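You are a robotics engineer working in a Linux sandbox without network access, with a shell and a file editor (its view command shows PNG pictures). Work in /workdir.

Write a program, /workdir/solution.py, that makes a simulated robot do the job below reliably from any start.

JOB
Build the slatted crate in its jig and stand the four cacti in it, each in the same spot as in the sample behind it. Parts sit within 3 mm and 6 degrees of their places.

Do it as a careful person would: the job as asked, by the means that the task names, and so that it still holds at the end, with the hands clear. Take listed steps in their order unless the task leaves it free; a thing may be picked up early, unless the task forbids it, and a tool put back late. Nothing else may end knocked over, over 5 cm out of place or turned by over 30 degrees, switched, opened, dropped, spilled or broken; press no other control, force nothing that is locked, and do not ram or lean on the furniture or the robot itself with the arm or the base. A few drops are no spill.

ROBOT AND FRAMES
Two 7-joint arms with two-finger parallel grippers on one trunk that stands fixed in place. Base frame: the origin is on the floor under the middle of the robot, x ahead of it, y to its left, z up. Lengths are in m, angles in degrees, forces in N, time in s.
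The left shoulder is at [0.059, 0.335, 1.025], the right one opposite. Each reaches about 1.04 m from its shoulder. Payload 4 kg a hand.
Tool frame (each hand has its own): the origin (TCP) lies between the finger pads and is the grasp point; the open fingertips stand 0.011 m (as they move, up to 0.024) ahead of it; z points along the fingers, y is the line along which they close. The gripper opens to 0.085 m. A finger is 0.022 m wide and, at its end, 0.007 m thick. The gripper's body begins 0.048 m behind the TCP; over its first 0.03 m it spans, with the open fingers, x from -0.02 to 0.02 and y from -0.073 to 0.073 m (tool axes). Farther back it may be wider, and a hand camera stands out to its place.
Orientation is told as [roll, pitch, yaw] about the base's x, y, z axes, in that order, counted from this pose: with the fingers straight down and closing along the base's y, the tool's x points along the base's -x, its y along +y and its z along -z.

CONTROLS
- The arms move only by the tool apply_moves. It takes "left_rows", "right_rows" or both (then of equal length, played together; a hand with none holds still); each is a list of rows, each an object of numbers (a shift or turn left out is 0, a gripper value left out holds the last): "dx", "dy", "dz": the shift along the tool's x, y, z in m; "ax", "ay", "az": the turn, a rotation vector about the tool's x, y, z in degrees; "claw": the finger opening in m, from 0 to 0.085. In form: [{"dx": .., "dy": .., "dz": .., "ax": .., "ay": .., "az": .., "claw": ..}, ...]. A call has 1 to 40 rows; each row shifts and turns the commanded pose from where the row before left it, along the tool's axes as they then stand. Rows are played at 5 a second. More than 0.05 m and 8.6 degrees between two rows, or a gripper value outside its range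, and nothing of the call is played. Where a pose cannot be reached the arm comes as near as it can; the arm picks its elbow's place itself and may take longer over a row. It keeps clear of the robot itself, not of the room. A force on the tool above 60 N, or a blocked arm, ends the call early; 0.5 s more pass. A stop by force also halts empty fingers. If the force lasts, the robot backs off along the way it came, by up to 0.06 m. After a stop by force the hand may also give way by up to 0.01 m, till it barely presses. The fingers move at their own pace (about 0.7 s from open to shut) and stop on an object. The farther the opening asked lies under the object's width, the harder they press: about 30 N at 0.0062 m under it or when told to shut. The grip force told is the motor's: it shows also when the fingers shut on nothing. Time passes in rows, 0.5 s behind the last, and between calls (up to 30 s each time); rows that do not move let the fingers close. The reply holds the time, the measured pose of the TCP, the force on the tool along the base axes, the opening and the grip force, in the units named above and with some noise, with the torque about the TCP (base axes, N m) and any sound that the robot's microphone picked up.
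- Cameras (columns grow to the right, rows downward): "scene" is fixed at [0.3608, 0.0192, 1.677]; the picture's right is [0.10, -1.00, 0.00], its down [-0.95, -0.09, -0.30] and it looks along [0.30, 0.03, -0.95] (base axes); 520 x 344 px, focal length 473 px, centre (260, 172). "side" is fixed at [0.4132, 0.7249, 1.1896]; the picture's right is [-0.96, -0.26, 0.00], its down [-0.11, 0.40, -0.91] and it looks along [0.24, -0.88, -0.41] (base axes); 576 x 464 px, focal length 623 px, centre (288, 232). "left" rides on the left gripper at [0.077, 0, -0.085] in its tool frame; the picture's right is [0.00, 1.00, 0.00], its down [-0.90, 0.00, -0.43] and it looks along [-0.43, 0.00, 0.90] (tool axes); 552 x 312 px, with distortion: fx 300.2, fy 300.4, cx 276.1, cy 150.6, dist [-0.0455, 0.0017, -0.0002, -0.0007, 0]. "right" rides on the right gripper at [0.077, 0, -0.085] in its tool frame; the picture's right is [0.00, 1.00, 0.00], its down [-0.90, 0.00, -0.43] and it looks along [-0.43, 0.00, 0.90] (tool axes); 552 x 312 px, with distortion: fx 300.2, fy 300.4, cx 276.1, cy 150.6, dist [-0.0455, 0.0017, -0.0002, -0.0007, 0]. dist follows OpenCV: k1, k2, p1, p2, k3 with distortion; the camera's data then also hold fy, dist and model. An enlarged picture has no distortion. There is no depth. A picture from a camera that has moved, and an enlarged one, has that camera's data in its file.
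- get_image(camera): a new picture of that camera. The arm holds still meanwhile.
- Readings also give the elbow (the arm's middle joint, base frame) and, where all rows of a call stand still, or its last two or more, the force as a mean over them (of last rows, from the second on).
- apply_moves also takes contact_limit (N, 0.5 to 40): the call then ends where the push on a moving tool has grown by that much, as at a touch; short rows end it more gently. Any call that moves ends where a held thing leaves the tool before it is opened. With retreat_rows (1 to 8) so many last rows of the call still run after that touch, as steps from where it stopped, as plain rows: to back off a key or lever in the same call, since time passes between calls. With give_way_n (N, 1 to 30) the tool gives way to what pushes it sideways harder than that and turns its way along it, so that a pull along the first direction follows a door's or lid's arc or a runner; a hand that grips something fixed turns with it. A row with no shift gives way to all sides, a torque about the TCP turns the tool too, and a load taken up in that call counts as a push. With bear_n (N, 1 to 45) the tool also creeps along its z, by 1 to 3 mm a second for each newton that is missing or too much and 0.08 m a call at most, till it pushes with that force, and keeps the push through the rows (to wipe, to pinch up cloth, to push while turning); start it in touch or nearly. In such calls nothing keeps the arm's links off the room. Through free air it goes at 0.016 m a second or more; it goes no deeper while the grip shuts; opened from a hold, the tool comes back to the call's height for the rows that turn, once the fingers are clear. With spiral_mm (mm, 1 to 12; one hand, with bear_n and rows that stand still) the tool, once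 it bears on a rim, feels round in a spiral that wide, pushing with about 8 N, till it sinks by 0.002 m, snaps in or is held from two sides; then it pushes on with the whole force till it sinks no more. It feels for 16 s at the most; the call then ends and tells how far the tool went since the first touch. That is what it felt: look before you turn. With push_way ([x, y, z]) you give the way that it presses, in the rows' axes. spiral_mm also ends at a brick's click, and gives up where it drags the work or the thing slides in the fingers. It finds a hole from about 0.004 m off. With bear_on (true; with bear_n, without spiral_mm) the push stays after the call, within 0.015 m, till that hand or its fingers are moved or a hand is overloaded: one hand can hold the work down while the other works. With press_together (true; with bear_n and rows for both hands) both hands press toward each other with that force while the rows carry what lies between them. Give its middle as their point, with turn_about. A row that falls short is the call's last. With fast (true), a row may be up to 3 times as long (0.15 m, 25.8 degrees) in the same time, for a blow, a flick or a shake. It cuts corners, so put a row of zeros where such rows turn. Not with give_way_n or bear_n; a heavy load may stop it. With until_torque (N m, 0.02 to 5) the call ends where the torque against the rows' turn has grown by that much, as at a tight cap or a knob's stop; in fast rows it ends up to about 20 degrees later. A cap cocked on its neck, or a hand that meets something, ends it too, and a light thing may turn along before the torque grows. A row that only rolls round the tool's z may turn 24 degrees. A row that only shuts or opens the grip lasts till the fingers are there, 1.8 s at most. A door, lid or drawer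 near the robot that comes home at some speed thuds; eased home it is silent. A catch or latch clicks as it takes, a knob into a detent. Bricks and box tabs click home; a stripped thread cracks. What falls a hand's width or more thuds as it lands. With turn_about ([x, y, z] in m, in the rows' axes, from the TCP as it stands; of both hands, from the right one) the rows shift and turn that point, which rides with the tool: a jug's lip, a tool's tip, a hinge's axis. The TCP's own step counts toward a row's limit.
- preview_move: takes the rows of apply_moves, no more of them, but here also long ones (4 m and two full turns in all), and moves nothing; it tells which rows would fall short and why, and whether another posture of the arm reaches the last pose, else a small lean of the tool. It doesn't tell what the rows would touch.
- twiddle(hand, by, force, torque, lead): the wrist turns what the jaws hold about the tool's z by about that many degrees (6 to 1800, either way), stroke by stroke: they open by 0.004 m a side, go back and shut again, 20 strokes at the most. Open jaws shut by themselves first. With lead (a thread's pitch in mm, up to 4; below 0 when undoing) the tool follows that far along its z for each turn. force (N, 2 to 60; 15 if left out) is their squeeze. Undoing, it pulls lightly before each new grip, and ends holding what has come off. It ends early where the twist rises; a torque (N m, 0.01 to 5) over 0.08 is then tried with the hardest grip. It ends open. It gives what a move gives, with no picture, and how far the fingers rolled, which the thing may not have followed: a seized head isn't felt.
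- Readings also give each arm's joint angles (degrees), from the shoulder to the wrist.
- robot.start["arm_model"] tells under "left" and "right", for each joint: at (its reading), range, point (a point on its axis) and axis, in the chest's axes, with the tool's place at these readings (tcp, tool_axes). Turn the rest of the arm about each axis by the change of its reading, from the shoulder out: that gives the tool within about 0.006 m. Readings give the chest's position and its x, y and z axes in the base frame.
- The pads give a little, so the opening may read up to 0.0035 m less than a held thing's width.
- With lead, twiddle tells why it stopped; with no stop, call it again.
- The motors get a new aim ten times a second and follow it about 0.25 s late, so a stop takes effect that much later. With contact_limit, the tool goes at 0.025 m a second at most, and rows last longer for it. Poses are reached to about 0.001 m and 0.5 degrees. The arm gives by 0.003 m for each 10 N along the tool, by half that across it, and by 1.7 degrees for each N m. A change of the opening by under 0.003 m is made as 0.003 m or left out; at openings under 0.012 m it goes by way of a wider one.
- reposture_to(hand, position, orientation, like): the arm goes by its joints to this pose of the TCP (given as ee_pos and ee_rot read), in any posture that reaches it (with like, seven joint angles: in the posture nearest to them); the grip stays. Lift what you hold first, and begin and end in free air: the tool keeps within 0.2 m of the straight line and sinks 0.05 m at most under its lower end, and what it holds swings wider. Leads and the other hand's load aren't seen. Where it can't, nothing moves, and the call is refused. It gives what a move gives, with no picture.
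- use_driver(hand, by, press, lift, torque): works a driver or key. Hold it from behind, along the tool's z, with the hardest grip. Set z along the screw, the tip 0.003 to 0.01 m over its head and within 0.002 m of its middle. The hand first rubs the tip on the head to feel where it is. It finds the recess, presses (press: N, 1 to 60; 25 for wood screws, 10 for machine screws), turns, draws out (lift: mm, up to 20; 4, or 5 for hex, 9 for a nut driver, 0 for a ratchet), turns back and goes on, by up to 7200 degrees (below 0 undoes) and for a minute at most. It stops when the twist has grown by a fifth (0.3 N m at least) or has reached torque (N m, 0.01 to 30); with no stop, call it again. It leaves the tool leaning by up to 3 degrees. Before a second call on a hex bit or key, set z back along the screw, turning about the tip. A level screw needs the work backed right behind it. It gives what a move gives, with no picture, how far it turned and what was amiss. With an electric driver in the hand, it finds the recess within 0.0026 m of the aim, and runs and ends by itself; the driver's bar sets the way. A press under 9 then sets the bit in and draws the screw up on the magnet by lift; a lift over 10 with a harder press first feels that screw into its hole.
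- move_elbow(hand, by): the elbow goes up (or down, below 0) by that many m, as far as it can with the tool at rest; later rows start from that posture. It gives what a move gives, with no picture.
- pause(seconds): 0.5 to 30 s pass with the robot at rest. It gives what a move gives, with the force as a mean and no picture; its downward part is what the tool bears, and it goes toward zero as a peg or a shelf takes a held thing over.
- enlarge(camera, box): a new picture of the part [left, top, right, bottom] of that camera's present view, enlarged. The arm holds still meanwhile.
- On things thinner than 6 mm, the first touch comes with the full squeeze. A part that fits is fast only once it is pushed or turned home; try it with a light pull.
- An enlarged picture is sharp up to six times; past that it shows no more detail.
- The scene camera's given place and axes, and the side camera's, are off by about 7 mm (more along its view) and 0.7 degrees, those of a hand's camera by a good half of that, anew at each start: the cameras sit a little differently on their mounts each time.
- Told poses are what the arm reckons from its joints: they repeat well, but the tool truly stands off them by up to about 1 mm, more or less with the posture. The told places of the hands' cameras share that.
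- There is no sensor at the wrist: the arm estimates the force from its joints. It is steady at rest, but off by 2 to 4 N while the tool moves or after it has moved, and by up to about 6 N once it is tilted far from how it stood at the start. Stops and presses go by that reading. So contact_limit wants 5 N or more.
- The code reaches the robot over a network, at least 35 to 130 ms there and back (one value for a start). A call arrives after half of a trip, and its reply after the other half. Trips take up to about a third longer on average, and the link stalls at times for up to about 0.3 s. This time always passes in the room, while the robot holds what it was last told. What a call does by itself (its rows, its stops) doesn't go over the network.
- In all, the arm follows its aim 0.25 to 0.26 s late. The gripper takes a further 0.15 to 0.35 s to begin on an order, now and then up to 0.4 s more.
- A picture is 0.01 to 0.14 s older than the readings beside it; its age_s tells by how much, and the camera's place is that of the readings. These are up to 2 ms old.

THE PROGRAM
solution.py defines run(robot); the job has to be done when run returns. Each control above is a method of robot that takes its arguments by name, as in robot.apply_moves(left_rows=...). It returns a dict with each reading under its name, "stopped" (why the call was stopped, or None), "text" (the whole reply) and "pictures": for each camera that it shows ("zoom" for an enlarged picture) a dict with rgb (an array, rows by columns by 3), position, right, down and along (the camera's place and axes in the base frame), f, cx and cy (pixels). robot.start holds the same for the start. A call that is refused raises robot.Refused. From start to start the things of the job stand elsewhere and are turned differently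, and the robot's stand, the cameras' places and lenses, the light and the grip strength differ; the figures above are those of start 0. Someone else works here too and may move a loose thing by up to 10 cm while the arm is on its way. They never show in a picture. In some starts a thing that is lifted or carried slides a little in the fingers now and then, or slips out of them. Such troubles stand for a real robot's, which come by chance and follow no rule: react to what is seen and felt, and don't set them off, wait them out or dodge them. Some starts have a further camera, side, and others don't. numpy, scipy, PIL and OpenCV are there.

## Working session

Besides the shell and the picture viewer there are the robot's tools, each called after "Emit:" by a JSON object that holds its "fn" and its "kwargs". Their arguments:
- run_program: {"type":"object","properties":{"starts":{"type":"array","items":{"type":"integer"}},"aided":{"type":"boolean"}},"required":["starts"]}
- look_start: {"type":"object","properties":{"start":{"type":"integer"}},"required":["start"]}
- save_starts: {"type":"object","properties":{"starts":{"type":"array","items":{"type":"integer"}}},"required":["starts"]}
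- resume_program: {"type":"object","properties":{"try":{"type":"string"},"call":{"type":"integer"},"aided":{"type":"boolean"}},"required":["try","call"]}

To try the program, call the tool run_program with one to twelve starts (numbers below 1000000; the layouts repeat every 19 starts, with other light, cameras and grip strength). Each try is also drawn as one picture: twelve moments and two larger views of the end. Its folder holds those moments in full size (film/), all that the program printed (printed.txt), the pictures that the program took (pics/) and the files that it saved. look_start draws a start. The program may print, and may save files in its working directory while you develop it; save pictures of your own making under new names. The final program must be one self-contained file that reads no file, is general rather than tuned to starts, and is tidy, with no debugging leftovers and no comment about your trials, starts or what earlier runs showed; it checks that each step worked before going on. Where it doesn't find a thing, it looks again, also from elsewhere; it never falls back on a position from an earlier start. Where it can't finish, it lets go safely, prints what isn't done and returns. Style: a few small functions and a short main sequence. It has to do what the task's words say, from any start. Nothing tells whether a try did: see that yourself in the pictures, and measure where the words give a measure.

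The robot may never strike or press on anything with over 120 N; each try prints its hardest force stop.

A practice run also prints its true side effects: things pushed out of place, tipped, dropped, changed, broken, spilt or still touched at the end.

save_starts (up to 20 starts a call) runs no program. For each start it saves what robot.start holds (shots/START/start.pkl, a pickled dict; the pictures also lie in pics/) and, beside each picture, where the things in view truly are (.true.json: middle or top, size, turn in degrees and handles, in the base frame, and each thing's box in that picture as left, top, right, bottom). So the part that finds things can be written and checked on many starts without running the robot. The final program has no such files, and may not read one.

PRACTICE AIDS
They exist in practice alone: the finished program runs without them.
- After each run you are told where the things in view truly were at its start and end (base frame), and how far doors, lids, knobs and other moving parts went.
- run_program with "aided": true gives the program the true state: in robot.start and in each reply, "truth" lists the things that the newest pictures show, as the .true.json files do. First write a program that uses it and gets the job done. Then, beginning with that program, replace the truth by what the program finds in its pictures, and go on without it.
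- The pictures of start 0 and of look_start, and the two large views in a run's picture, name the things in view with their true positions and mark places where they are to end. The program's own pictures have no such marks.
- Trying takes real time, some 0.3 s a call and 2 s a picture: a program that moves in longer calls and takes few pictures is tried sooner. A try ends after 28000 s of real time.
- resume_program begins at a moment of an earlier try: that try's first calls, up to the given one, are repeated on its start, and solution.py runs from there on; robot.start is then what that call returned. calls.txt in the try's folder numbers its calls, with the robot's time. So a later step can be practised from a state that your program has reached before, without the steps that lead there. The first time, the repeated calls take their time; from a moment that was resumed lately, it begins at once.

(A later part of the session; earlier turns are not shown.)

```bash
cd /workdir; ls; wc -l src/*; cat mk.sh mkt.sh; cat t35.py; cat tests/hook.py
```

```text
__pycache__
dev.py
dv.py
e1.py
e2.py
e3.py
e4.py
ed.py
final.py
fitdev.py
g1.py
lg.sh
m1.py
m2.py
m3.py
m4.py
m5.py
mk.sh
mkt.sh
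mont.py
pics
runs
rv.py
shots
show.py
sm.py
solution.py
src
src_020
st.py
start0
t1.py
t10.py
t11.py
t2.py
t20.py
t21.py
t22.py
t23.py
t24.py
t25.py
t26.py
t27.py
t28.py
t29.py
t3.py
t30.py
t31.py
t32.py
t33.py
t34.py
t35.py
t36.py
t4.py
t5.py
t6.py
t7.py
t8.py
t9.py
tests
tr.py
truth.py
util.py
v
zoomidx.py
  419 src/a_base.py
  106 src/b_vision.py
  201 src/c_parts.py
  133 src/d_survey.py
  496 src/e_job.py
    7 src/t_reach.py
   31 src/t_survey.py
  125 src/z_debug.py
 1518 total
#!/bin/bash
cd /workdir; cat src/a_base.py src/b_vision.py src/c_parts.py src/d_survey.py src/e_job.py > final.py
if [ "$1" = final ]; then cp final.py solution.py; else cat final.py src/z_debug.py > solution.py; fi
python3 -m py_compile solution.py && wc -l final.py
#!/bin/bash
# mkt.sh test.py [run:start call] : solution = final + debug + test (with a saved state)
cd /workdir; ./mk.sh >/dev/null
if [ -n "$2" ]; then python3 - "$2" "$3" >> solution.py <<'P'
import sys,glob,pickle,base64,zlib
d=glob.glob('runs/'+sys.argv[1].replace(':','*_start'))[0]; S=pickle.load(open(d+'/rec.pkl','rb'))['states']
print('_AT = 0'); print('_CALL =', sys.argv[2])
print('import base64, zlib\n_STATE = zlib.decompress(base64.b64decode(%r))'%base64.b64encode(zlib.compress(S[int(sys.argv[2])])))
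P
fi
cat $1 >> solution.py; python3 -m py_compile solution.py && echo ok
import sys
from rv import *
r=Run(sys.argv[1]); X=pickle.load(open(r.d+'/rec.pkl','rb'))['extra']; ims=[]
for i in map(int,sys.argv[2:]):
    x=X[i]; st=pickle.loads(x['state']); name=x['name']
    part=Cactus(name.split()[0],frame()) if 'cactus' in name else (Side if name=='side' else Slat)(name,None,frame())
    vs=[r.view(v) for v in x['views']]; zs=[r.view(v) for v in x['zoom']]
    spots=lattice(np.arange(480,980,4),np.arange(-480,420,4),TABLE+np.arange(2,45,5))
    for box in (st['sample'],st['crate']): spots=spots[(np.abs(carry(inv(box),spots)[:,:2])>[50,64]).any(axis=1)]
    t=time.time(); P=likely_poses(vs,part,spots,60); t1=time.time()-t
    mids=carry(P,part.look[0][2][:1])[:,0]; sc=evidence(vs,part.look,P); found=[]
    for m,s in zip(mids,sc):
        if all(norm(m-f)>25 for f,_ in found): found.append((m,s))
    key=name.split()[0] if 'cactus' in name else name
    print(i,name,'%.1fs'%t1,'true',[(np.round(1000*np.array(c['centre'])).astype(int).tolist(),c['tilt']) for c in x['truth'] if key in c['name'] and c['tilt']>1])
    for m,s in found[:3]:
        t=time.time(); p,sc=fit_fallen(zs,part,m)
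        if p is None: print('    ',np.round(m),round(s,2),None); continue
        b=shifted(p,part.bulk); c=((b[:,:3]-b[:,3:]).min(0)+(b[:,:3]+b[:,3:]).max(0))/2
        print('    ',np.round(m),round(s,2),'->',np.round(c,1),np.round(angles(p)),round(sc,2),'low %.1f'%part.lowest(p),'%.1fs'%(time.time()-t))
        if m is found[0][0]: ims.append(draw(zs[i%2],part.shape,[p],1,5))
mont(ims,'v/a.png',3,1)
_drop = dict(plan=[], left=None)
_lift = Job.lift
def _lift2(s, hand, part, *a):
    _drop['left'] = _drop['plan'].pop(0) if _drop['plan'] else None
    return _lift(s, hand, part, *a)
Job.lift = _lift2
_play = Hand.play
def _play2(s, rows, **k):
    n = _drop['left']
    if n is None or not s.load: return _play(s, rows, **k)
    if n >= len(rows) - 1:
        _drop['left'] = max(n - len(rows) - 2, 0); return _play(s, rows, **k)
    _drop['left'] = None; w = s.opening
    rows = [dict(r) for r in rows[:n + 3]]; rows[n]['claw'] = (w + 8) / 1000
    _play(s, rows, **k); _play(s, [{'dx': 0.0}]); _play(s, [{'claw': 0.0}, {'dx': 0.0}]); LOG('DROPPED at', _six(s.pose))
    return False
Hand.play = _play2
def _snap(job, part, place, tag):
    for h in job.hands: h.rest() if False else None
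    a = job.overlook(*place[:2]); t = _truth['now']
    b = job.overlook(*place[:2], place + lattice([-90, 90], [-90, 90], [0]))
    _extra.append(dict(tag=tag, name=part.name, place=place, was=part.pose, views=[_dump(v) for v in a], zoom=[_dump(v) for v in b], truth=t, state=pickle.dumps(_state(job))))
```

```bash
cd /workdir; cat src/a_base.py src/b_vision.py
```

```text
"""Build the slatted crate in its jig, then stand the four cacti in it as in the sample.

Lengths are in mm, angles in degrees, and poses are 4x4 matrices in the base frame.
A hand's pose has its origin at the shut fingertips, z toward the wrist, y along the
line on which the fingers close, and the hand camera on its -x side.
"""
import itertools
from collections import namedtuple

import cv2
import numpy as np
from numpy.linalg import inv, norm
from scipy.ndimage import map_coordinates
from scipy.optimize import least_squares
from scipy.spatial.transform import Rotation


class Stuck(Exception):
    """A step cannot be carried on."""


class Lost(Stuck):
    """A part is not seen where it was last known to be."""

    def __init__(self, part, why):
        super().__init__(why)
        self.part = part


# ---------------------------------------------------------------- geometry

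def frames(values):
    """Poses from rows of x, y, z, roll, pitch, yaw."""
    values = np.asarray(values, float)
    poses = np.tile(np.eye(4), values.shape[:-1] + (1, 1))
    poses[..., :3, :3] = Rotation.from_euler("xyz", values[..., 3:], degrees=True).as_matrix()
    poses[..., :3, 3] = values[..., :3]
    return poses


def frame(x=0, y=0, z=0, roll=0, pitch=0, yaw=0):
    return frames([x, y, z, roll, pitch, yaw])


def angles(pose):
    return Rotation.from_matrix(pose[:3, :3]).as_euler("xyz", degrees=True)


def values_of(pose):
    return np.r_[pose[:3, 3], angles(pose)]


def carry(pose, points):
    """Points given in a frame (or in each of a stack of frames), in the frame's parent."""
    return np.asarray(points, float) @ np.swapaxes(pose[..., :3, :3], -1, -2) + pose[..., None, :3, 3]


def raised(pose, by):
    return frame(z=by) @ pose


def mismatch(pose, goal):
    """Distance and angle between two poses."""
    turn = Rotation.from_matrix(pose[:3, :3].T @ goal[:3, :3]).magnitude()
    return norm(pose[:3, 3] - goal[:3, 3]), np.degrees(turn)


def pieces_of(a, b, step):
    """Short pieces (pairs of points) spread along a line."""
    count = max(1, int(norm(b - a) / step))
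    middles = a + np.outer((np.arange(count) + 1) / (count + 1), b - a)
    return np.stack([middles, middles + 0.1 * (b - a) / norm(b - a)], axis=1)


def edges(corners, z, closed=True, step=2.0):
    """Pieces along the rim of a level face; the bright face lies to their left."""
    corners = np.c_[np.array(corners, float), np.full(len(corners), z)]
    sides = zip(corners if closed else corners[:-1], np.roll(corners, -1, axis=0))
    return np.concatenate([pieces_of(a, b, step) for a, b in sides])


def square(x, y, half_x, half_y):
    return [(x + i * half_x, y + j * half_y) for i, j in ((-1, -1), (1, -1), (1, 1), (-1, 1))]


def circle(x, y, radius, count=20):
    return [(x + radius * np.cos(a), y + radius * np.sin(a)) for a in np.arange(count) * 2 * np.pi / count]


def moved(pose, pieces):
    return carry(pose, pieces.reshape(-1, 3)).reshape(pieces.shape)


def lattice(*axes):
    return np.stack(np.meshgrid(*axes, indexing="ij"), axis=-1).reshape(-1, len(axes)).astype(float)


def ring(half_x, half_y, z):
    shares = np.linspace(-1, 1, 5)
    return np.r_[lattice(half_x * shares, [-half_y, half_y], [z]), lattice([-half_x, half_x], half_y * shares, [z])]


def axis(*heights):
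    return lattice([0], [0], heights)


def block(low, high, step, radius=0.0):
    """Spheres (x, y, z, radius) that fill a box."""
    return lattice(*[np.linspace(a, b, int(np.ceil((b - a) / step)) + 1) for a, b in zip(low, high)], [radius])


def shifted(pose, spheres):
    return np.c_[carry(pose, spheres[:, :3]), spheres[:, 3]]


# ---------------------------------------------------------------- the kit

TABLE, OVER_ALL = 730.0, 865.0
QUARTERS = [(1, 1), (1, -1), (-1, 1), (-1, -1)]

# The crate's frame lies in the middle of its floor, level with the tops of the two battens.
HOLES = [frame(17.5 * i, 23 * j, -9) for i, j in QUARTERS]
SIDE_SEATS = [frame(-50.6, 0, 59, yaw=90), frame(50.6, 0, 59, yaw=-90)]
SLAT_SEATS = [frame(0, y, 9.5 + 19 * level) for level in range(3) for y in (-58, 58)]
SOCKET_EDGES = np.concatenate([edges(square(41.5 * i, 58 * j, 3.7, 3.7)[::-1], 0, step=1.2) for i, j in QUARTERS])
HOLE_EDGES = np.concatenate([edges(circle(*hole[:2, 3], 11.4)[::-1], -3.1) for hole in HOLES])
FLOOR_EDGES = np.concatenate([SOCKET_EDGES, HOLE_EDGES])

# A side's frame lies over the middle of its top slat, level with the post tops; y points outward.
POST_EDGES = np.concatenate(
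    [edges(line, 0, False, 1.0) for x in (-58, 58) for line in (
        [(x - 6, -2), (x - 6, -14.5), (x - 3, -14.5)], [(x + 3, -14.5), (x + 6, -14.5), (x + 6, -2)],
        [(x - 2, -9.9), (x + 2, -9.9)])])
SIDE_EDGES = np.concatenate([POST_EDGES, edges([(-50, -1.5), (50, -1.5)], -4, False, 2.5),
                             edges([(66, -1.5), (66, 1.5), (-66, 1.5), (-66, -1.5)], -4, False, 2.5)])
WALL_EDGES = np.concatenate([moved(seat, SIDE_EDGES) for seat in SIDE_SEATS])

# An end slat's frame lies in its middle, with x along it.
HALF_SLAT = np.concatenate([edges([(-32, -1.5), (32, -1.5)], 8, False, 1.5),
                            edges([(33, -1.3), (38.3, -1.3)], 9.5, False, 1.2),
                            edges([(-38.3, -1.3), (-33, -1.3)], 9.5, False, 1.2),
                            edges([(39.9, -1.2), (39.9, 1.2)], 8, False, 0.3)])
SLAT_EDGES = np.concatenate([HALF_SLAT, moved(frame(yaw=180), HALF_SLAT)])
SLAT_RIM = np.concatenate([moved(frame(roll=90) @ frame(yaw=yaw), edges(line, 0, False, step)) for yaw in (0, 180)
                           for line, step in (([(-32, -8), (32, -8)], 1.5), ([(39.9, -7.5), (39.9, 7.5)], 0.5),
                                              ([(33.5, -9.5), (38, -9.5)], 1), ([(-38, -9.5), (-33.5, -9.5)], 1))])

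TOP_EDGES = np.concatenate([WALL_EDGES] + [moved(seat, SLAT_EDGES) for seat in SLAT_SEATS[-2:]])

# Where the parts stand in their racks, whose frames lie on the table under their middles.
SIDE_SLOTS = [frame(x, 0, 73, yaw=-90) for x in (-17.5, 30.5)]
SLAT_SLOTS = [frame(x, y, 14.5) for y in (-36, 0, 36) for x in (-57, 57)]

# The parts as boxes (low corner, high corner).
SIDE_BOXES = ([((-66, -1.5, low), (66, 1.5, high)) for low, high in ((-20, -4), (-39, -23), (-58, -42), (-68, -60.5))]
              + [((x - 6, -14.5, -59), (x + 6, -1.5, 0)) for x in (-58, 58)]
              + [((x - 3, -12, -67), (x + 3, -6, -59)) for x in (-58, 58)])
SLAT_BOXES = [((-39.9, -1.5, -8), (39.9, 1.5, 8))] + [((x - 3, -1.5, -9.5), (x + 3, 1.5, 9.5)) for x in (-36, 36)]

# The tops of the jig with the floor in it, and of the racks.
JIG_BULK = np.r_[block((-68, -85, -12), (68, 85, -12), 10), block((-52, -68, 0), (52, 68, 0), 10)]
SIDE_RACK_BULK = np.concatenate([block((-49, -78, 5), (49, 78, 5), 10)] + [
    block((x - 8, y - 9, 14), (x + 8, y + 9, 14), 9) for x in (-26.5, 21.5) for y in (-58, 58)])
SLAT_RACK_BULK = np.concatenate([block((-109, -57, 5), (109, 57, 5), 10)] + [
    shifted(slot, block((-35, -6.5, -2), (35, 6.5, -2), 14)) for slot in SLAT_SLOTS])


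# ---------------------------------------------------------------- hands and cameras

TIP, WRIST, UPPER_ARM, FOREARM, REACH = 24.0, 333.5, 421.0, 314.5, 732.0
TOOL_AXES = np.diag([-1.0, 1.0, -1.0])
ARM_PLAY = np.array([0.6, 0.6, 0.6, 0.2, 0.2, 0.2])


def tuck(opening):
    """How far the fingertips draw back as they open."""
    return 57 - np.sqrt(57 ** 2 - (opening / 2 - 6) ** 2)


def hand_boxes(opening):
    """The hand's bulk as boxes (low corner, high corner); the first ten are its fingers and palm."""
    gap = opening / 2
    half = [((-11, gap, tuck(opening)), (11, gap + 12, 36)), ((-14, gap, 36), (14, gap + 22, 42)),
            ((-14, gap, 42), (14, gap + 36, 57)), ((-19, 0, 57), (19, gap + 48, 72)),
            ((-19, 0, 72), (19, 68, 115))]
    other = [((x0, -y1, z0), (x1, -y0, z1)) for (x0, y0, z0), (x1, y1, z1) in half]
    rest = [((-46, -46, 115), (46, 46, 380)), ((30, -17, 102), (56, 17, 142)),
            ((-101, -20, 102), (-40, 20, 140)), ((-85, -47, 148), (0, 47, 195))]
    return np.array(half + other + rest, float)


def hand_bulk(opening, step):
    return np.concatenate([block(low, high, step) for low, high in hand_boxes(opening)])


def ramp(value, low, high):
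    return np.clip((value - low) / (high - low), 0, 1)


class View:
    """One undistorted picture, with its camera's pose, its colour maps and what the hands hide."""

    def __init__(self, picture, mount, hands):
        self.told = np.eye(4)
        axes = np.column_stack([picture[key] for key in ("right", "down", "along")])
        self.told[:3, :3] = Rotation.from_matrix(axes).as_matrix()
        self.told[:3, 3] = 1000 * np.asarray(picture["position"])
        self.pose = self.told @ mount
        self.f, self.centre = picture["f"], np.array([picture["cx"], picture["cy"]]) - 0.5
        self.rgb = np.asarray(picture["rgb"], np.float32)
        self.white = self.rgb.min(axis=2)
        self.shades = np.log(cv2.GaussianBlur(self.rgb, (0, 0), 0.8) + 6)
        red, green, blue = np.moveaxis(self.shades, 2, 0)
        plant = ramp(green - np.maximum(red, blue), 0.11, 0.23)
        self.colours = {
            "green": plant,
            "red": ramp(red - green, 0.05, 0.35),
            "yellow": ramp(np.minimum(red, green) - blue, 0.30, 0.50) * (1 - plant),
            "pink": ramp(np.minimum(red - 0.1, blue + 0.1) - green, 0.08, 0.20),
            "blue": ramp(blue - red, 0.15, 0.55),
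            "grey": (1 - ramp(abs(blue - red), 0.15, 0.32)) * (1 - plant),
            "board": ramp(red - blue, 0.18, 0.36),
            "table": ramp(blue - red, 0.05, 0.20),
            "white": ramp(self.white, 110, 180) * (1 - ramp(blue - red, 0.10, 0.25)),
        }
        self.colours["pale"] = self.colours["grey"] * ramp(self.white, 45, 85)
        self.free = np.ones(self.white.shape, np.uint8)
        for pose, opening in hands:
            for low, high in hand_boxes(opening)[:10]:
                corners = carry(pose, lattice(*zip(low - 1.5, high + 1.5)))
                if carry(inv(self.pose), corners)[:, 2].min() > 5:
                    blot(self.free, self.pixels(corners))

    def pixels(self, points):
        local = (points - self.pose[:3, 3]) @ self.pose[:3, :3]
        return self.centre + self.f * local[..., :2] / np.maximum(local[..., 2:], 1.0)

    def rays(self, pixels):
        return np.c_[(pixels - self.centre) / self.f, np.ones(len(pixels))] @ self.pose[:3, :3].T

    def scale(self, point):
        """Pixels for each mm at that point."""
        return self.f / max(carry(inv(self.pose), [point])[0, 2], 20.0)

    def sees(self, points):
        return read(self.free, self.pixels(points), order=0) > 0

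    def clear_of(self, bodies, points):
        """Which points lie, in the picture, outside the outlines of some bodies made of spheres."""
        free = np.ones_like(self.free)
        for spheres in bodies:
            corners = spheres[:, None, :3] + (spheres[:, None, 3:] + 1) * np.r_[np.eye(3), -np.eye(3)]
            blot(free, self.pixels(corners.reshape(-1, 3)))
        return read(free, self.pixels(points), order=0) > 0


def blot(image, pixels):
    cv2.fillConvexPoly(image, cv2.convexHull(pixels.round().astype(np.int32)), 0)


def read(image, pixels, order=1):
    return map_coordinates(image, [pixels[..., 1], pixels[..., 0]], order=order)


class Hand:
    """One arm with its gripper and its camera."""

    def __init__(self, robot, name):
        self.robot, self.name, self.reading = robot, name, robot.start
        self.side = 1 if name == "left" else -1
        self.other = self.load = None
        self.aim = self.pose
        self.shoulder = 1000 * (np.array(robot.start["chest position"]) + robot.start["arm_model"][name]["point"][1])
        self.mount = np.eye(4)
        self.lens = View(robot.start["pictures"][name], self.mount, [])
        self.camera = inv(self.pose) @ self.lens.told

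    @property
    def pose(self):
        position = 1000 * np.array(self.reading[self.name + "_ee_pos"])
        return frame(*position, *self.reading[self.name + "_ee_rot"]) @ frame(z=-TIP)

    @property
    def opening(self):
        return 1000 * self.reading[self.name + "_gripper_width"]

    def turn_of(self, pose):
        """Roll, pitch and yaw, the yaw counted the way round that this wrist can turn."""
        roll, pitch, yaw = angles(pose)
        return np.array([roll, pitch, self.side * ((self.side * yaw + 25) % 360 - 25)])

    def stretch(self, pose):
        return norm(carry(pose, [(0, 0, WRIST)])[0] - self.shoulder)

    def strain(self, pose):
        """A cost for taking a pose with the elbow up; infinite beyond the joints' ranges."""
        arm = carry(pose, [(0, 0, WRIST)])[0] - self.shoulder
        span, bearing = norm(arm), np.arctan2(arm[1], arm[0])
        if span > REACH:
            return np.inf
        slope = np.arcsin(arm[2] / span) - np.arccos((span ** 2 + FOREARM ** 2 - UPPER_ARM ** 2) / (2 * span * FOREARM))
        ahead, _, up = -pose[:3, 2] @ frame(pitch=-np.degrees(slope), yaw=np.degrees(bearing))[:3, :3]
        twist = self.side * (self.turn_of(pose)[2] - np.degrees(bearing))
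        if up > -0.35 or ahead < -0.33 or not 15 < twist < 335:
            return np.inf
        return max(span - 700, 0) ** 2 / 400

    def reaching(self, pose, pivot):
        """The pose, leant about a point toward the shoulder as far as it takes to reach it."""
        hinge = np.cross(pose[:3, 2], self.shoulder - pivot)
        lean = np.eye(4)
        lean[:3, :3] = Rotation.from_rotvec(hinge / norm(hinge), degrees=True).as_matrix()
        for _ in range(40):
            if self.stretch(pose) > REACH - 4:
                pose = frame(*pivot) @ lean @ frame(*-pivot) @ pose
        return pose

    def play(self, rows, **limits):
        for first in range(0, len(rows), 40):
            self.reading = self.robot.apply_moves(**{self.name + "_rows": rows[first:first + 40]}, **limits)
            if self.reading["stopped"] or "out of reach" in self.reading["text"]:
                return False
        return True

    def move(self, goal, step=30.0, opening=None, **limits):
        """Go to a pose, with the wrist on a straight course; False if that was cut short."""
        here = self.aim
        turns = np.array([self.turn_of(here), self.turn_of(goal)])
        wrists = np.array([carry(pose, [(0, 0, WRIST)])[0] for pose in (here, goal)])
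        length = max(norm(wrists[1] - wrists[0]), mismatch(here, goal)[0])
        count = int(max(length / step, np.abs(turns[1] - turns[0]).sum() / 7.5)) + 1
        rows, last = [], here @ frame(z=TIP)
        for share in np.arange(1, count + 1) / count:
            blend = np.array([1 - share, share])
            pose = frame(*(blend @ wrists), *(blend @ turns)) @ frame(z=-WRIST)
            pose[2, 3] = blend @ [here[2, 3], goal[2, 3]]
            tool = pose @ frame(z=TIP)
            change = inv(last) @ tool
            shift = TOOL_AXES @ change[:3, 3] / 1000
            turn = TOOL_AXES @ Rotation.from_matrix(change[:3, :3]).as_rotvec(degrees=True)
            rows.append(dict(zip(("dx", "dy", "dz", "ax", "ay", "az"), map(float, [*shift, *turn]))))
            last = tool
        if opening is not None:
            rows[0]["claw"] = opening / 1000
        free = self.play(rows + [{"dx": 0.0}], **limits)
        # Rows start from the pose last aimed at. The arm's own play is only partly chased, a push not at all.
        gap = values_of(inv(goal) @ self.pose)
        self.aim = goal if free and limits else goal @ frames(gap - 0.7 * np.clip(gap, -ARM_PLAY, ARM_PLAY))
        if self.load and self.opening < 0.45 * self.load.grip.width:
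            self.load = None
            raise Stuck("it slipped out of the fingers")
        return free

    def feel(self, goal, step, force):
        """Move until a touch of that force, and leave no push behind; False if there was such a touch."""
        free = self.move(goal, step, contact_limit=force)
        if free and self.pose[2, 3] - goal[2, 3] > 1.8:
            self.move(raised(goal, self.pose[2, 3] - goal[2, 3]))
        return free

    def grip(self, opening):
        self.load = None
        self.play([{"claw": opening / 1000}, {"dx": 0.0}])

    def aiming(self, target, distance, yaw, pitch):
        """The pose from which the camera has the target in the middle of its picture."""
        pose = frame(*target, pitch=pitch, yaw=yaw) @ frame(*-carry(self.camera, [(0, 0, distance)])[0])
        return self.reaching(pose, np.array(target))

    def over(self, pose, by):
        """The pose drawn back upward along the fingers' faces."""
        up = (0, 0, 1) - pose[2, 1] * pose[:3, 1]
        pose = frame(*by * up / norm(up)) @ pose
        return self.reaching(pose, pose[:3, 3])

    def hanging(self, pose):
        """The pose with the fingers straight down under the same wrist, and at the same height."""
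        tip = np.array([*carry(pose, [(0, 0, WRIST)])[0, :2], pose[2, 3]])
        return self.reaching(frame(*tip, yaw=angles(pose)[2]), tip)

    def aloft(self, pose, height):
        """The pose lifted to a height for travelling, and drawn back from under the window sill."""
        tip = np.array([min(pose[0, 3], 845), pose[1, 3], max(pose[2, 3], height)])
        return self.reaching(frame(*(tip - pose[:3, 3])) @ pose, tip)

    def travel(self, goal, height=OVER_ALL + 20, opening=None):
        """Go up, across and down to a pose."""
        if mismatch(self.pose, goal)[0] < 25 and mismatch(self.pose, goal)[1] < 20:
            return self.move(goal, 8, opening)
        return (self.move(self.aloft(self.pose, height), 15) and self.move(self.aloft(goal, height), 30, opening)
                and self.move(goal, 15))

    def rest(self):
        """Go aside, with the arm in its usual posture."""
        place = frame(450, 360 * self.side, 1020, yaw=20 * self.side)
        if mismatch(self.pose, place)[0] > 5:
            self.move(self.aloft(self.pose, OVER_ALL + 20), 15)
            self.move(place)
        joints = self.reading[self.name + "_joint angles"]
        if mismatch(self.pose, place)[0] > 5 or abs(joints[4]) > 70 or joints[5] < 30:
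            self.reading = self.robot.reposture_to(
                hand=self.name, position=list((place @ frame(z=TIP))[:3, 3] / 1000), orientation=list(angles(place)),
                like=self.robot.start[self.name + "_joint angles"])
            self.aim = self.pose

    def look(self, points=None, margin=12.0):
        """A picture, enlarged to the given points with that margin round them."""
        size = np.array(self.lens.white.shape[::-1], float)
        middle, span = size / 2, size
        if points is not None:
            self.lens.pose = self.pose @ self.camera @ self.mount
            pixels = np.clip(self.lens.pixels(points), 0, size)
            low, high = pixels.min(axis=0), pixels.max(axis=0)
            extent = high - low + 2 * margin * self.lens.scale(points.mean(axis=0))
            span = size * np.clip((extent / size).max(), 0.2, 1)
            middle = np.clip((low + high) / 2, span / 2, size - span / 2)
        box = [int(round(v)) for v in (*(middle - span / 2), *(middle + span / 2))]
        picture = self.robot.enlarge(camera=self.name, box=box)["pictures"]["zoom"]
        return View(picture, self.mount, [(hand.pose, hand.opening) for hand in (self, self.other)])


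# ---------------------------------------------------------------- fitting models to pictures
# A model is a function of a view and a pose. It gives pairs of an image and of edge pieces
# (in the thing's own frame) at which that image falls by about 1 toward the outside.

def fall(image, pixels, gap):
    return read(image, pixels - gap) - read(image, pixels + gap)


def wooden(pieces):
    return lambda view, pose: [(view.white / 45, pieces)]


def silhouette(boxes):
    """The outline of a wooden thing made of boxes, in any pose."""
    boxes = np.array(boxes, float)
    lines = [line for low, high in boxes for line in itertools.permutations(lattice(*zip(low, high)), 2)]
    pieces = np.concatenate([pieces_of(a, b, 2.5) for a, b in lines if (a != b).sum() == 1])

    def model(view, pose):
        eye = carry(inv(pose), [view.pose[:3, 3]])[0]
        outward = np.cross(pieces[:, 0] - eye, pieces[:, 1] - pieces[:, 0])
        sight = pieces[:, 0] + 0.3 * outward / norm(outward, axis=1, keepdims=True) - eye
        spans = (boxes[:, :, None] - eye) / sight
        covered = (spans.min(axis=1).max(axis=2) < spans.max(axis=1).min(axis=2)).any(axis=0)
        return [(1.3 * view.colours["pale"], pieces[~covered])]
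    return model


def traced(views, model, pose):
    """The model's edges that each view can see: view, image, points, and 1 mm outward in pixels."""
    for view in views:
        for image, pieces in model(view, pose):
            pieces = pieces[view.sees(carry(pose, pieces[:, 0]))]
            if len(pieces):
                along = np.diff(view.pixels(moved(pose, pieces)), axis=1)[:, 0]
                outward = along[:, ::-1] * [-1, 1] / norm(along, axis=1, keepdims=True)
                yield view, image, pieces[:, 0], outward * view.scale(pose[:3, 3])


def agreement(traces, poses):
    """For each pose, the share of the model's edges that the pictures bear out."""
    total, count = np.zeros(len(poses)), 1
    for view, image, points, outward in traces:
        pixels = view.pixels(carry(poses, points))
        gap = outward * max(1.3, 1.3 / norm(outward[0]))
        total += np.clip(fall(image, pixels, gap), -0.3, 1).sum(axis=1)
        count += len(points)
    return total / count


def matched(traces, pose, span):
    """The steepest fall of the image within a span across each edge piece."""
    matches = []
    for view, image, points, outward in traces:
        scale = norm(outward[0])
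        offsets = np.linspace(-1, 1, 25) * max(span, 1.5 / scale)
        pixels = view.pixels(carry(pose, points))
        line = pixels[:, None] + offsets[:, None] * outward[:, None]
        falls = fall(image, line, outward[:, None] * max(0.35, 1 / scale))
        peak = falls.max(axis=1)
        crest = np.clip(falls - 0.8 * peak[:, None], 0, None) + 1e-9
        found = pixels + outward * (crest @ offsets / crest.sum(axis=1))[:, None]
        weight = ramp(peak, 0.1, 0.5) * (falls[:, [0, -1]].max(axis=1) < 0.9 * peak) * min(1.0, scale / 2)
        matches.append((view, points, found, outward * weight[:, None] / scale ** 2))
    return matches


def adjusted(matches, place, spread, start, tolerance):
    """The values, each within about its spread, for which place(values, view) fits the matches."""
    def misfit(shares):
        gaps = [((view.pixels(carry(place(shares * spread, view), points)) - found) * across).sum(axis=1)
                for view, points, found, across in matches]
        gaps = np.concatenate(gaps + [[]]) / tolerance
        return np.r_[np.sign(gaps) * np.sqrt(np.log1p(gaps ** 2)), 4 * shares]
    return least_squares(misfit, start / spread, max_nfev=25).x * spread


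def locate(views, model, guess, spread, pivot=None):
    """The pose near the guess that fits best, and its agreement.

    The spread bounds the shifts and turns, which are taken in the pivot's frame."""
    pivot = guess if pivot is None else pivot
    spread, local = np.maximum(spread, 0.01), inv(pivot) @ guess

    def place(values, view=None):
        return pivot @ frames(values) @ local

    traces = list(traced(views, model, guess))
    if not traces:
        return guess, 0.0
    points = carry(local, np.concatenate([trace[2] for trace in traces]))
    levers = [norm(np.delete(points, axis, axis=1), axis=1).mean() for axis in range(3)]
    grain = max(1.0, 1.2 / max(norm(trace[3][0]) for trace in traces))
    steps = grain * np.r_[1, 1, 1, np.degrees(1 / np.array(levers))]
    grid = lattice(*[step * np.arange(-count, count + 1) for step, count in zip(steps, spread // steps)])
    grid = grid[np.argsort(norm(grid / spread, axis=1) * np.random.default_rng(0).random(len(grid)))[:25000]]
    few = [(view, image, points[::len(points) // 90 + 1], outward[::len(points) // 90 + 1])
           for view, image, points, outward in traces]
    scores = np.concatenate([agreement(few, place(some)) for some in np.array_split(grid, len(grid) // 500 + 1)])
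    values = grid[np.argmax(scores - 0.02 * norm(grid / spread, axis=1))]
    for span in (1.6, 1.0, 0.7):
        traces = list(traced(views, model, place(values)))
        values = adjusted(matched(traces, place(values), span), place, spread, values, 0.3 * span * grain)
    return place(values), agreement(traces, place(values[None]))[0]
```

```bash
cd /workdir; cat src/c_parts.py src/d_survey.py
```

```text
# ---------------------------------------------------------------- the cacti

def beads(*lines):
    """Spheres (x, y, z, radius) strung along lines whose corners are given the same way."""
    return np.concatenate([np.linspace(a, b, int(norm(np.subtract(a, b)) / 2) + 2)[:-1]
                           for line in lines for a, b in zip(line, line[1:])] + [[line[-1] for line in lines]])


def stem(x, y, top, radius):
    return [(x, y, 28, radius), (x, y, top - radius, radius)]


def branch(x, fork, top):
    return [(x / 2, 0, fork, 3.4), (x, 0, fork, 3.4), (x, 0, top - 3.4, 3.4)]


# A cactus's frame lies under the middle of its pot. Each kind has its green stems, its flower, the
# colours of pot and flower, and the width, heights and directions at which the plant can be held.
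Kind = namedtuple("Kind", "stems flower pot bloom width heights turns")
ALL_ROUND = range(0, 360, 15)
KINDS = {
    "barrel": Kind(beads([(0, 0, 33, 12), (0, 0, 40.5, 13.2), (0, 0, 45.5, 12.8)]), [(0, 0, 58, 4)],
                   "red", "pink", 25, (41, 46), ALL_ROUND),
    "cluster": Kind(beads(stem(1.1, 5.2, 78, 4.9), stem(-4, -2.5, 68.5, 5.4), stem(5.8, -2.8, 54, 4.4)),
                    [(-4, -2.5, 70, 3.4)], "grey", "white", 19, (50, 55), range(-3, 357, 60)),
    "column": Kind(beads(stem(0, 0, 80, 7.5)), [(0, 0, 82, 3.8)], "yellow", "yellow", 14.5, (58, 65), ALL_ROUND),
    "saguaro": Kind(beads(stem(0, 0, 92.3, 6.2), branch(12, 55, 81), branch(-12, 64.5, 84)), [],
                    "blue", None, 12.5, (66, 74), (-9, 0, 9, 171, 180, 189)),
}
POT = np.concatenate([np.c_[circle(0, 0, radius), [z] * 20] for radius, z in ((9.4, 0), (13.5, 17), (13.5, 25.5))])


def hidden(points, eye, spheres):
    """Which points have a sphere on their line of sight, in front of them or behind."""
    sight = (points - eye) / norm(points - eye, axis=1, keepdims=True)
    centres = spheres[:, :3] - eye
    return ((centres ** 2).sum(axis=1) - (sight @ centres.T) ** 2 < (spheres[:, 3] - 0.03) ** 2).any(axis=1)


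def crown(kind):
    """The pattern of a cactus's top."""
    x, y, z, radius = kind.stems[kind.stems[:, 2].argmax()]
    pattern = [("green", 1, (x, y, z + radius) - axis(10, 16, 22))]
    if kind.flower:
        return pattern + [(kind.bloom, 1, kind.flower[0][:3] + 1.5 * lattice([-1, 1], [-1, 1], [0]))]
    return pattern + [("green", 0.5, axis(z, z + 3))]


def cactus_model(kind, lit=False):
    """The outlines of the green stems and of the pot; a grey pot that is lit stands out by its brightness too."""
    stems, plant = kind.stems, np.array([*kind.stems, *kind.flower])

    def model(view, pose):
        eye = carry(inv(pose), [view.pose[:3, 3]])[0]
        distance = norm(stems[:, :3] - eye, axis=1, keepdims=True)
        sight, sine = (stems[:, :3] - eye) / distance, stems[:, 3:] / distance
        across = np.cross(sight, (0, 0, 1))
        across /= norm(across, axis=1, keepdims=True)
        normals = np.array([c * across + s * np.cross(sight, across) for c, s in circle(0, 0, 1, 40)])
        points = (stems[:, :3] + stems[:, 3:] * (normals * np.sqrt(1 - sine ** 2) - sight * sine)).reshape(-1, 3)
        green = np.stack([points, points + 0.1 * np.cross(normals, sight).reshape(-1, 3)], axis=1)
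        pot = view.pixels(carry(pose, POT)).astype(np.float32)
        hull = POT[cv2.convexHull(pot, clockwise=True, returnPoints=False)[:, 0]]
        sides = zip(hull, np.roll(hull, -1, axis=0))
        rim = np.concatenate([pieces_of(a, b, 2.0) for a, b in sides])
        glaze = 1.3 * view.colours[kind.pot] + (view.white / 30 if lit and kind.pot == "grey" else 0)
        return [(1.3 * view.colours["green"], green[~hidden(points, eye, plant) & (points[:, 2] > 27)]),
                (glaze, rim[~hidden(rim[:, 0], eye, plant)])]
    return model


# ---------------------------------------------------------------- the parts

def slat_outline(view, pose):
    """A slat before any background: its top if seen edge-on, else the rim of what looks like its face."""
    eye = carry(inv(pose), [view.pose[:3, 3]])[0]
    if abs(eye[1]) < 20:
        return wooden(SLAT_EDGES)(view, pose)
    face, halves = int(np.sign(eye[1])), []
    rim = SLAT_RIM[:, ::-face] + [0, 1.4 * face, 0]
    for half in (-1, 1):
        probes = view.pixels(carry(pose, lattice(half * np.arange(16, 34, 2), [1.5 * face], np.arange(-7, 3))))
        shade = [np.median(read(view.shades[..., channel], probes)) for channel in range(3)]
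        halves.append((-1.5 * ramp(norm(view.shades - shade, axis=2), 0.08, 0.45), rim[half * rim[:, 0, 0] > 0]))
    return halves


# A grip is the hand's pose in the part's frame, the openings to hold, take and let go, a cost,
# and how far short of that pose the fingertips may land on what the part lies on.
Grip = namedtuple("Grip", "pose width wide loose cost short", defaults=[0])


def grip_at(height, depth, yaw, pitch, width, cost=0.0):
    """A grip on the part's z axis at that height, with the fingertips so deep beyond it."""
    pose = frame(z=height, yaw=yaw, pitch=pitch) @ frame(z=-depth)
    return Grip(pose, width, width + 11, max(width + 6, 13), cost + abs(pitch - 6) / 15)


class Part:
    """A thing to be moved, with its pose as last seen and its seat in the crate's frame.

    slack, wobble and settle bound how far it may be off on the table, in the hand and (about its foot) in
    its seat. rise is the lift that frees it. Over its seat, entry is the height at which it is lined up,
    clear the one from which it is tried, pokes times between two looks, and leeway the one to let go at.
    Once fallen, it is known by its look and shape, and can be taken by its spans: each a point, the axis
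    that is to run between the fingers, and a width."""
    turns, foot, middle, pokes, leeway, flat = (0,), frame(), frame(), 1, 3, True

    def __init__(self, name, pose, seat):
        self.name, self.pose, self.seat, self.done = name, pose, seat, False
        self.grip = self.held = self.home = None
        self.slot = pose

    def spheres(self):
        return shifted(self.pose, self.bulk)

    @property
    def tilt(self):
        return np.degrees(np.arccos(np.clip(self.pose[2, 2], -1, 1)))

    @property
    def clear(self):
        return self.entry

    def lowest(self, pose):
        return (shifted(pose, self.bulk) @ [0, 0, 1, -1]).min()

    def resting(self, pose):
        """The pose, lifted as far as it reaches into the table."""
        return raised(pose, max(TABLE - self.lowest(pose), 0))

    def holds(self):
        """Grips from above by which it can be picked up as it lies, and then handed over."""
        for point, along, width in self.spans:
            sag = self.flat * width / 2 * abs(self.pose[2, 2 - along])
            heading = np.degrees(np.arctan2(self.pose[1, along], self.pose[0, along]))
            for yaw, roll, pitch in lattice([heading, heading + 180], [0, -9, 9, -18, 18], [0, -12, 12, -24, 24]):
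                pose = frame(*carry(self.pose, [point])[0] - (0, 0, sag), roll, pitch, yaw) @ frame(z=-6 - tuck(width))
                wide = min(width + 11, 85)
                yield Grip(inv(self.pose) @ pose, width, wide, wide, abs(roll) / 4 + abs(pitch) / 8, 9)

    def squared(self, held):
        """Its pose in the hand as the jaws leave it: free only to slide and turn in the plane between them."""
        return frames(values_of(held @ self.grip.pose) * [1, 0, 1, 0, 1, 0]) @ inv(self.grip.pose)

    def apart(self, pose, other):
        """The farthest that any point of the part goes from one pose to the other."""
        return norm(carry(pose, self.bulk[:, :3]) - carry(other, self.bulk[:, :3]), axis=1).max()


class Side(Part):
    model = outline = staticmethod(wooden(SIDE_EDGES))
    shape = staticmethod(silhouette(SIDE_BOXES))
    look = [("pale", 1, lattice([-62, -30, 0, 30, 62], [0], [-52, -31, -8])),
            ("pale", 1, lattice([-58, 58], [-12], [-3, -30, -56])),
            ("pale", -2, np.r_[lattice([-74, 74], [-6], [-5, -30, -60]), lattice([-36, 0, 36], [0], [1, -73])])]
    spans = [((x, 0, -36), 0, 64) for x in (-34, 34)] + [((x, -8, -36), 2, 12) for x in (-58, 58)]
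    bulk = np.concatenate([block((-64, 0, -66), (64, 0, -6), 12, 2)]
                          + [block((x, -8, -60), (x, -8, -6), 9, 6.5) for x in (-58, 58)])
    grips = [grip_at(-12, 10, yaw, pitch, 3) for yaw in (0, 180) for pitch in range(-30, 31, 5)]
    slack, wobble, settle = (10, 12, 0.9, 0.5, 0.5, 4), (6, 0.9, 9, 0, 6, 0), (1.5, 0.8, 6, 7, 4, 0.8)
    rise, entry, clear, pokes, foot, middle = 40, 28, 13, 6, frame(0, -9, -59), frame(z=-31)


class Slat(Part):
    model, outline = staticmethod(wooden(SLAT_EDGES)), staticmethod(slat_outline)
    shape = staticmethod(silhouette(SLAT_BOXES))
    look = [("pale", 1, lattice([-36, -18, 0, 18, 36], [0], [-6, 0, 6])),
            ("pale", -1, np.r_[lattice([-45, 45], [0], [-5, 0, 5]), lattice([-26, -9, 9, 26], [0], [-12, 12])])]
    spans = [((-31, 0, 0), 0, 19), ((31, 0, 0), 0, 19), ((0, 0, 0), 2, 80)]
    bulk = block((-38, 0, -7.5), (38, 0, 6.5), 10, 1.5)
    grips = [grip_at(25, 26.5 / np.cos(np.radians(pitch)) - 11 * abs(np.tan(np.radians(pitch))), yaw, pitch, 3)
             for yaw in (0, 180) for pitch in range(-18, 19, 3)]
    slack, wobble, settle = (10, 12, 0.9, 0.5, 0.5, 4), (6, 0.9, 8, 0, 6, 0), (0.3, 3, 10, 0.5, 16, 6)
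    turns, rise, leeway = (0, 180), 30, 6

    @property
    def entry(self):
        return 75 - self.seat[2, 3]


class Cactus(Part):
    slack, wobble, settle = (10, 10, 0.9, 0.5, 0.5, 25), (5, 2.5, 9, 1.5, 6, 20), (4, 4, 7, 10, 10, 20)
    turns, entry, middle, flat = range(0, 360, 30), 76, frame(z=42), False

    def __init__(self, name, seat):
        super().__init__(name + " cactus", None, seat)
        self.kind = kind = KINDS[name]
        self.model, self.outline = cactus_model(kind), cactus_model(kind, lit=True)
        self.shape, self.spans = self.model, [((0, 0, 17), 2, 27), ((0, 0, 38), 2, kind.width)]
        self.bulk = np.array([*kind.stems[::2], *kind.flower, (0, 0, 10, 10.5), (0, 0, 20, 14)])
        top = (self.bulk[:, 2] + self.bulk[:, 3]).max()
        self.rise = top - kind.heights[0] + 24
        self.look = [("green", 2, kind.stems[kind.stems[:, 2] > 32][::2, :3]),
                     ("green", -1, axis(6, 14, top + 6)), (kind.pot, 1, np.r_[axis(4, 12), ring(6, 6, 18)[::2]]),
                     *crown(kind)]
        self.grips = [grip_at(height, 12, yaw, pitch, kind.width, 0.5 * shallow) for yaw in kind.turns
                      for shallow, height in enumerate(kind.heights) for pitch in range(-40, 41, 8)]
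        self.grips += [grip_at(22, 8, yaw, pitch, 27, 2) for yaw in ALL_ROUND for pitch in (-48, 48)]


# ---------------------------------------------------------------- surveying the table

# A pattern lists a colour, its weight, and the points over a thing's foot that show it.
JIG_LOOK = [("board", 1, ring(61, 78, 6)), ("white", 1, ring(42, 56, 16)), ("table", 0.5, ring(76, 96, 0))]
SLAT_RACK_LOOK = [("board", 1, ring(105, 52, 5)), ("table", 1, ring(118, 65, 0)),
                  ("board", 0.5, lattice([-80, -40, 0, 40, 80], [-18, 18], [5]))]
SIDE_RACK_LOOK = [("board", 1, ring(46, 73, 5)[:15]), ("table", 1, ring(58, 86, 0)[:15]),
                  ("table", -1, ring(25, 60, 60)), ("board", -1, ring(20, 50, 55)), ("green", -1, ring(25, 60, 65)),
                  ("white", 0.5, lattice([-25, 23], [-58, 58], [73]))]
SAMPLE_LOOK = [("green", 1, lattice([-17.5, 17.5], [-23, 23], [46, 54, 62])), ("green", -1, ring(50, 58, 50)),
               ("table", -1, ring(50, 58, 50)), ("white", 0.5, lattice([-42, 42], [-58, 58], [59]))]
PLANT_LOOK = [("green", 1, axis(36, 43, 50)), ("green", -1, ring(24, 24, 40))]
BARE_LOOK = [("table", 1, np.r_[ring(26, 26, 0), ring(12, 12, 0)])]


def evidence(views, pattern, places):
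    """How well the views show a pattern at each of some places, which are spots or poses."""
    total = 0
    for colour, weight, points in pattern:
        shown, seen = 0, 0.2
        for view in views:
            pixels = view.pixels(places[:, None] + points if places.ndim == 2 else carry(places, points))
            free = read(view.free, pixels, order=0)
            shown, seen = shown + free * read(view.colours[colour], pixels), seen + free
        total = total + weight * (shown / seen).mean(axis=1)
    return total / sum(max(weight, 0) for _, weight, _ in pattern)


def table_spots(step):
    return lattice(np.arange(480, 980, step), np.arange(-480, 420, step), [TABLE])


def find_fixture(views, pattern, taken):
    """Where a jig or rack stands on the table, away from the poses taken, and how clear that is."""
    spots = table_spots(8)
    for pose in taken:
        spots = spots[norm(spots - pose[:3, 3], axis=1) > 120]
    spots = spots[evidence(views, pattern, spots).argmax()] + lattice(*[np.arange(-8, 9, 2)] * 2, [0])
    scores = evidence(views, pattern, spots)
    return frame(*spots[scores.argmax()]), scores.max()


def find_sample(views, crate):
    """Roughly where the sample stands behind the jig."""
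    spots = crate[:3, 3] + lattice(np.arange(100, 320, 3), np.arange(-200, 200, 3), [22])
    best = (-np.inf, None)
    for yaw in range(-42, 43, 6):
        pattern = [(colour, weight, carry(frame(yaw=yaw), points)) for colour, weight, points in SAMPLE_LOOK]
        scores = evidence(views, pattern, spots)
        if scores.max() > best[0]:
            best = (scores.max(), frame(*spots[scores.argmax()], yaw=yaw))
    return best[1]


def best_order(scores):
    """The kinds, hole by hole, that suit a table of scores best, and their lead over the next best order."""
    totals = {order: sum(row[kind] for row, kind in zip(scores, order)) for order in itertools.permutations(KINDS)}
    first, second = sorted(totals, key=totals.get, reverse=True)[:2]
    return first, totals[first] - totals[second]


def likely_spots(views, spots, count):
    """The spots at which something slim and green stands, the clearest first."""
    scores, found = evidence(views, PLANT_LOOK, spots), []
    while len(found) < count and scores.max() > 0.3:
        found.append(spots[scores.argmax()])
        scores[norm(spots - found[-1], axis=1) < 25] = 0
    return found


def fit_cactus(views, kind, spot, within):
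    """The best pose of this kind of cactus standing near a spot, and its agreement."""
    yaws, model = [0] if kind.turns is ALL_ROUND else range(0, 360, 45), cactus_model(kind)
    fits = [locate(views, model, frame(*spot, yaw=yaw), [within, within, 0, 0, 0, 24]) for yaw in yaws]
    pose, score = max(fits, key=lambda fit: fit[1])
    colours = [(colour, weight, carry(pose, points) - pose[:3, 3]) for colour, weight, points in crown(kind)]
    colours.append((kind.pot, 1, lattice([-11], [-5, 0, 5], [10, 19])))
    return pose, (score + evidence(views, colours, pose[None, :3, 3])[0]) / 2


def likely_poses(views, part, spots, count):
    """The poses, lying or leaning with its middle near one of the spots, that look most like a part."""
    chance, middle = np.random.default_rng(0), part.middle
    spots = spots[evidence(views, [(part.look[0][0], 1, axis(0))], spots) > 0.75]
    if not len(spots):
        return []
    rolls = chance.choice([-90, 90, 90, -90, -65, 65, -35, 35] if part.flat else [75, 90], 30000)
    poses = frames(np.c_[chance.choice(spots, len(rolls)), rolls, 0 * rolls, chance.uniform(0, 360, len(rolls))])
    poses = poses @ frames(lattice(*[[0]] * 5, chance.choice(part.turns, len(rolls))))
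    poses = poses[np.argsort(-evidence(views, part.look, poses @ inv(middle)))[:count]]
    for size in np.geomspace(5, 0.8, 16):
        tried = poses[:, None] @ frames(np.r_[[[0] * 6], chance.normal(0, size, (59, 6))] * [1, 1, 1, 2, 2, 2])
        scores = evidence(views, part.look, tried.reshape(-1, 4, 4) @ inv(middle)).reshape(len(poses), -1)
        poses = tried[np.arange(len(poses)), scores.argmax(axis=1)]
    return poses[np.argsort(-scores.max(axis=1))] @ inv(middle)


def fit_fallen(views, part, spot):
    """The best pose of a part that lies or leans near a spot, and its agreement with each view by itself."""
    best, tried = (None, 0.0), []
    for pose in likely_poses(views, part, spot + lattice(*[np.arange(-24, 25, 3)] * 2, np.arange(-9, 10, 3)), 40):
        if len(tried) < 8 and all(part.apart(pose, other) > 8 for other in tried):
            tried.append(pose)
            pose, _ = locate(views, part.shape, pose, (3, 3, 3, 7, 4, 4 if part.flat else 25), pose @ part.middle)
            fits = [locate([view], part.shape, pose, (5, 5, 0, 0, 0, 2), frame(*spot)) for view in views]
            best = max(best, (pose, np.mean([score for _, score in fits])), key=lambda fit: fit[1])
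    return best


def calibrate(hand, crate):
    """Learn how the hand's camera sits on its mount, from the crate's floor; gives the floor's pose."""
    floor, matches = wooden(FLOOR_EDGES), []
    hand.other.rest()
    for yaw, pitch, distance in ((0, -12, 290), (90, 10, 260), (270, 0, 270), (180, 25, 250)):
        hand.move(hand.aiming(crate[:3, 3], distance, yaw * hand.side, pitch), opening=6)
        view = hand.look(carry(crate, FLOOR_EDGES[:, 0]), 20)
        pose, _ = locate([view], floor, crate, [22, 22, 0, 0, 0, 6])
        pose, score = locate([view], floor, pose, [4, 4, 14, 1, 1, 1])
        if score > 0.5:
            matches += matched(traced([view], floor, pose), pose, 0.7)
    if len(matches) < 3:
        raise Stuck("the crate's floor cannot be made out")

    def place(values, view):
        return view.pose @ inv(view.told @ frames(values[:6])) @ crate @ frames(values[6:])

    values, spread = np.zeros(12), np.array([12, 12, 25, 2, 2, 2, 30, 30, 0.3, 0.1, 0.1, 10])
    for tolerance in (10, 2, 0.4):
        values = adjusted(matches, place, spread, values, tolerance)
    hand.mount = frames(values[:6])
    return crate @ frames(values[6:])
```

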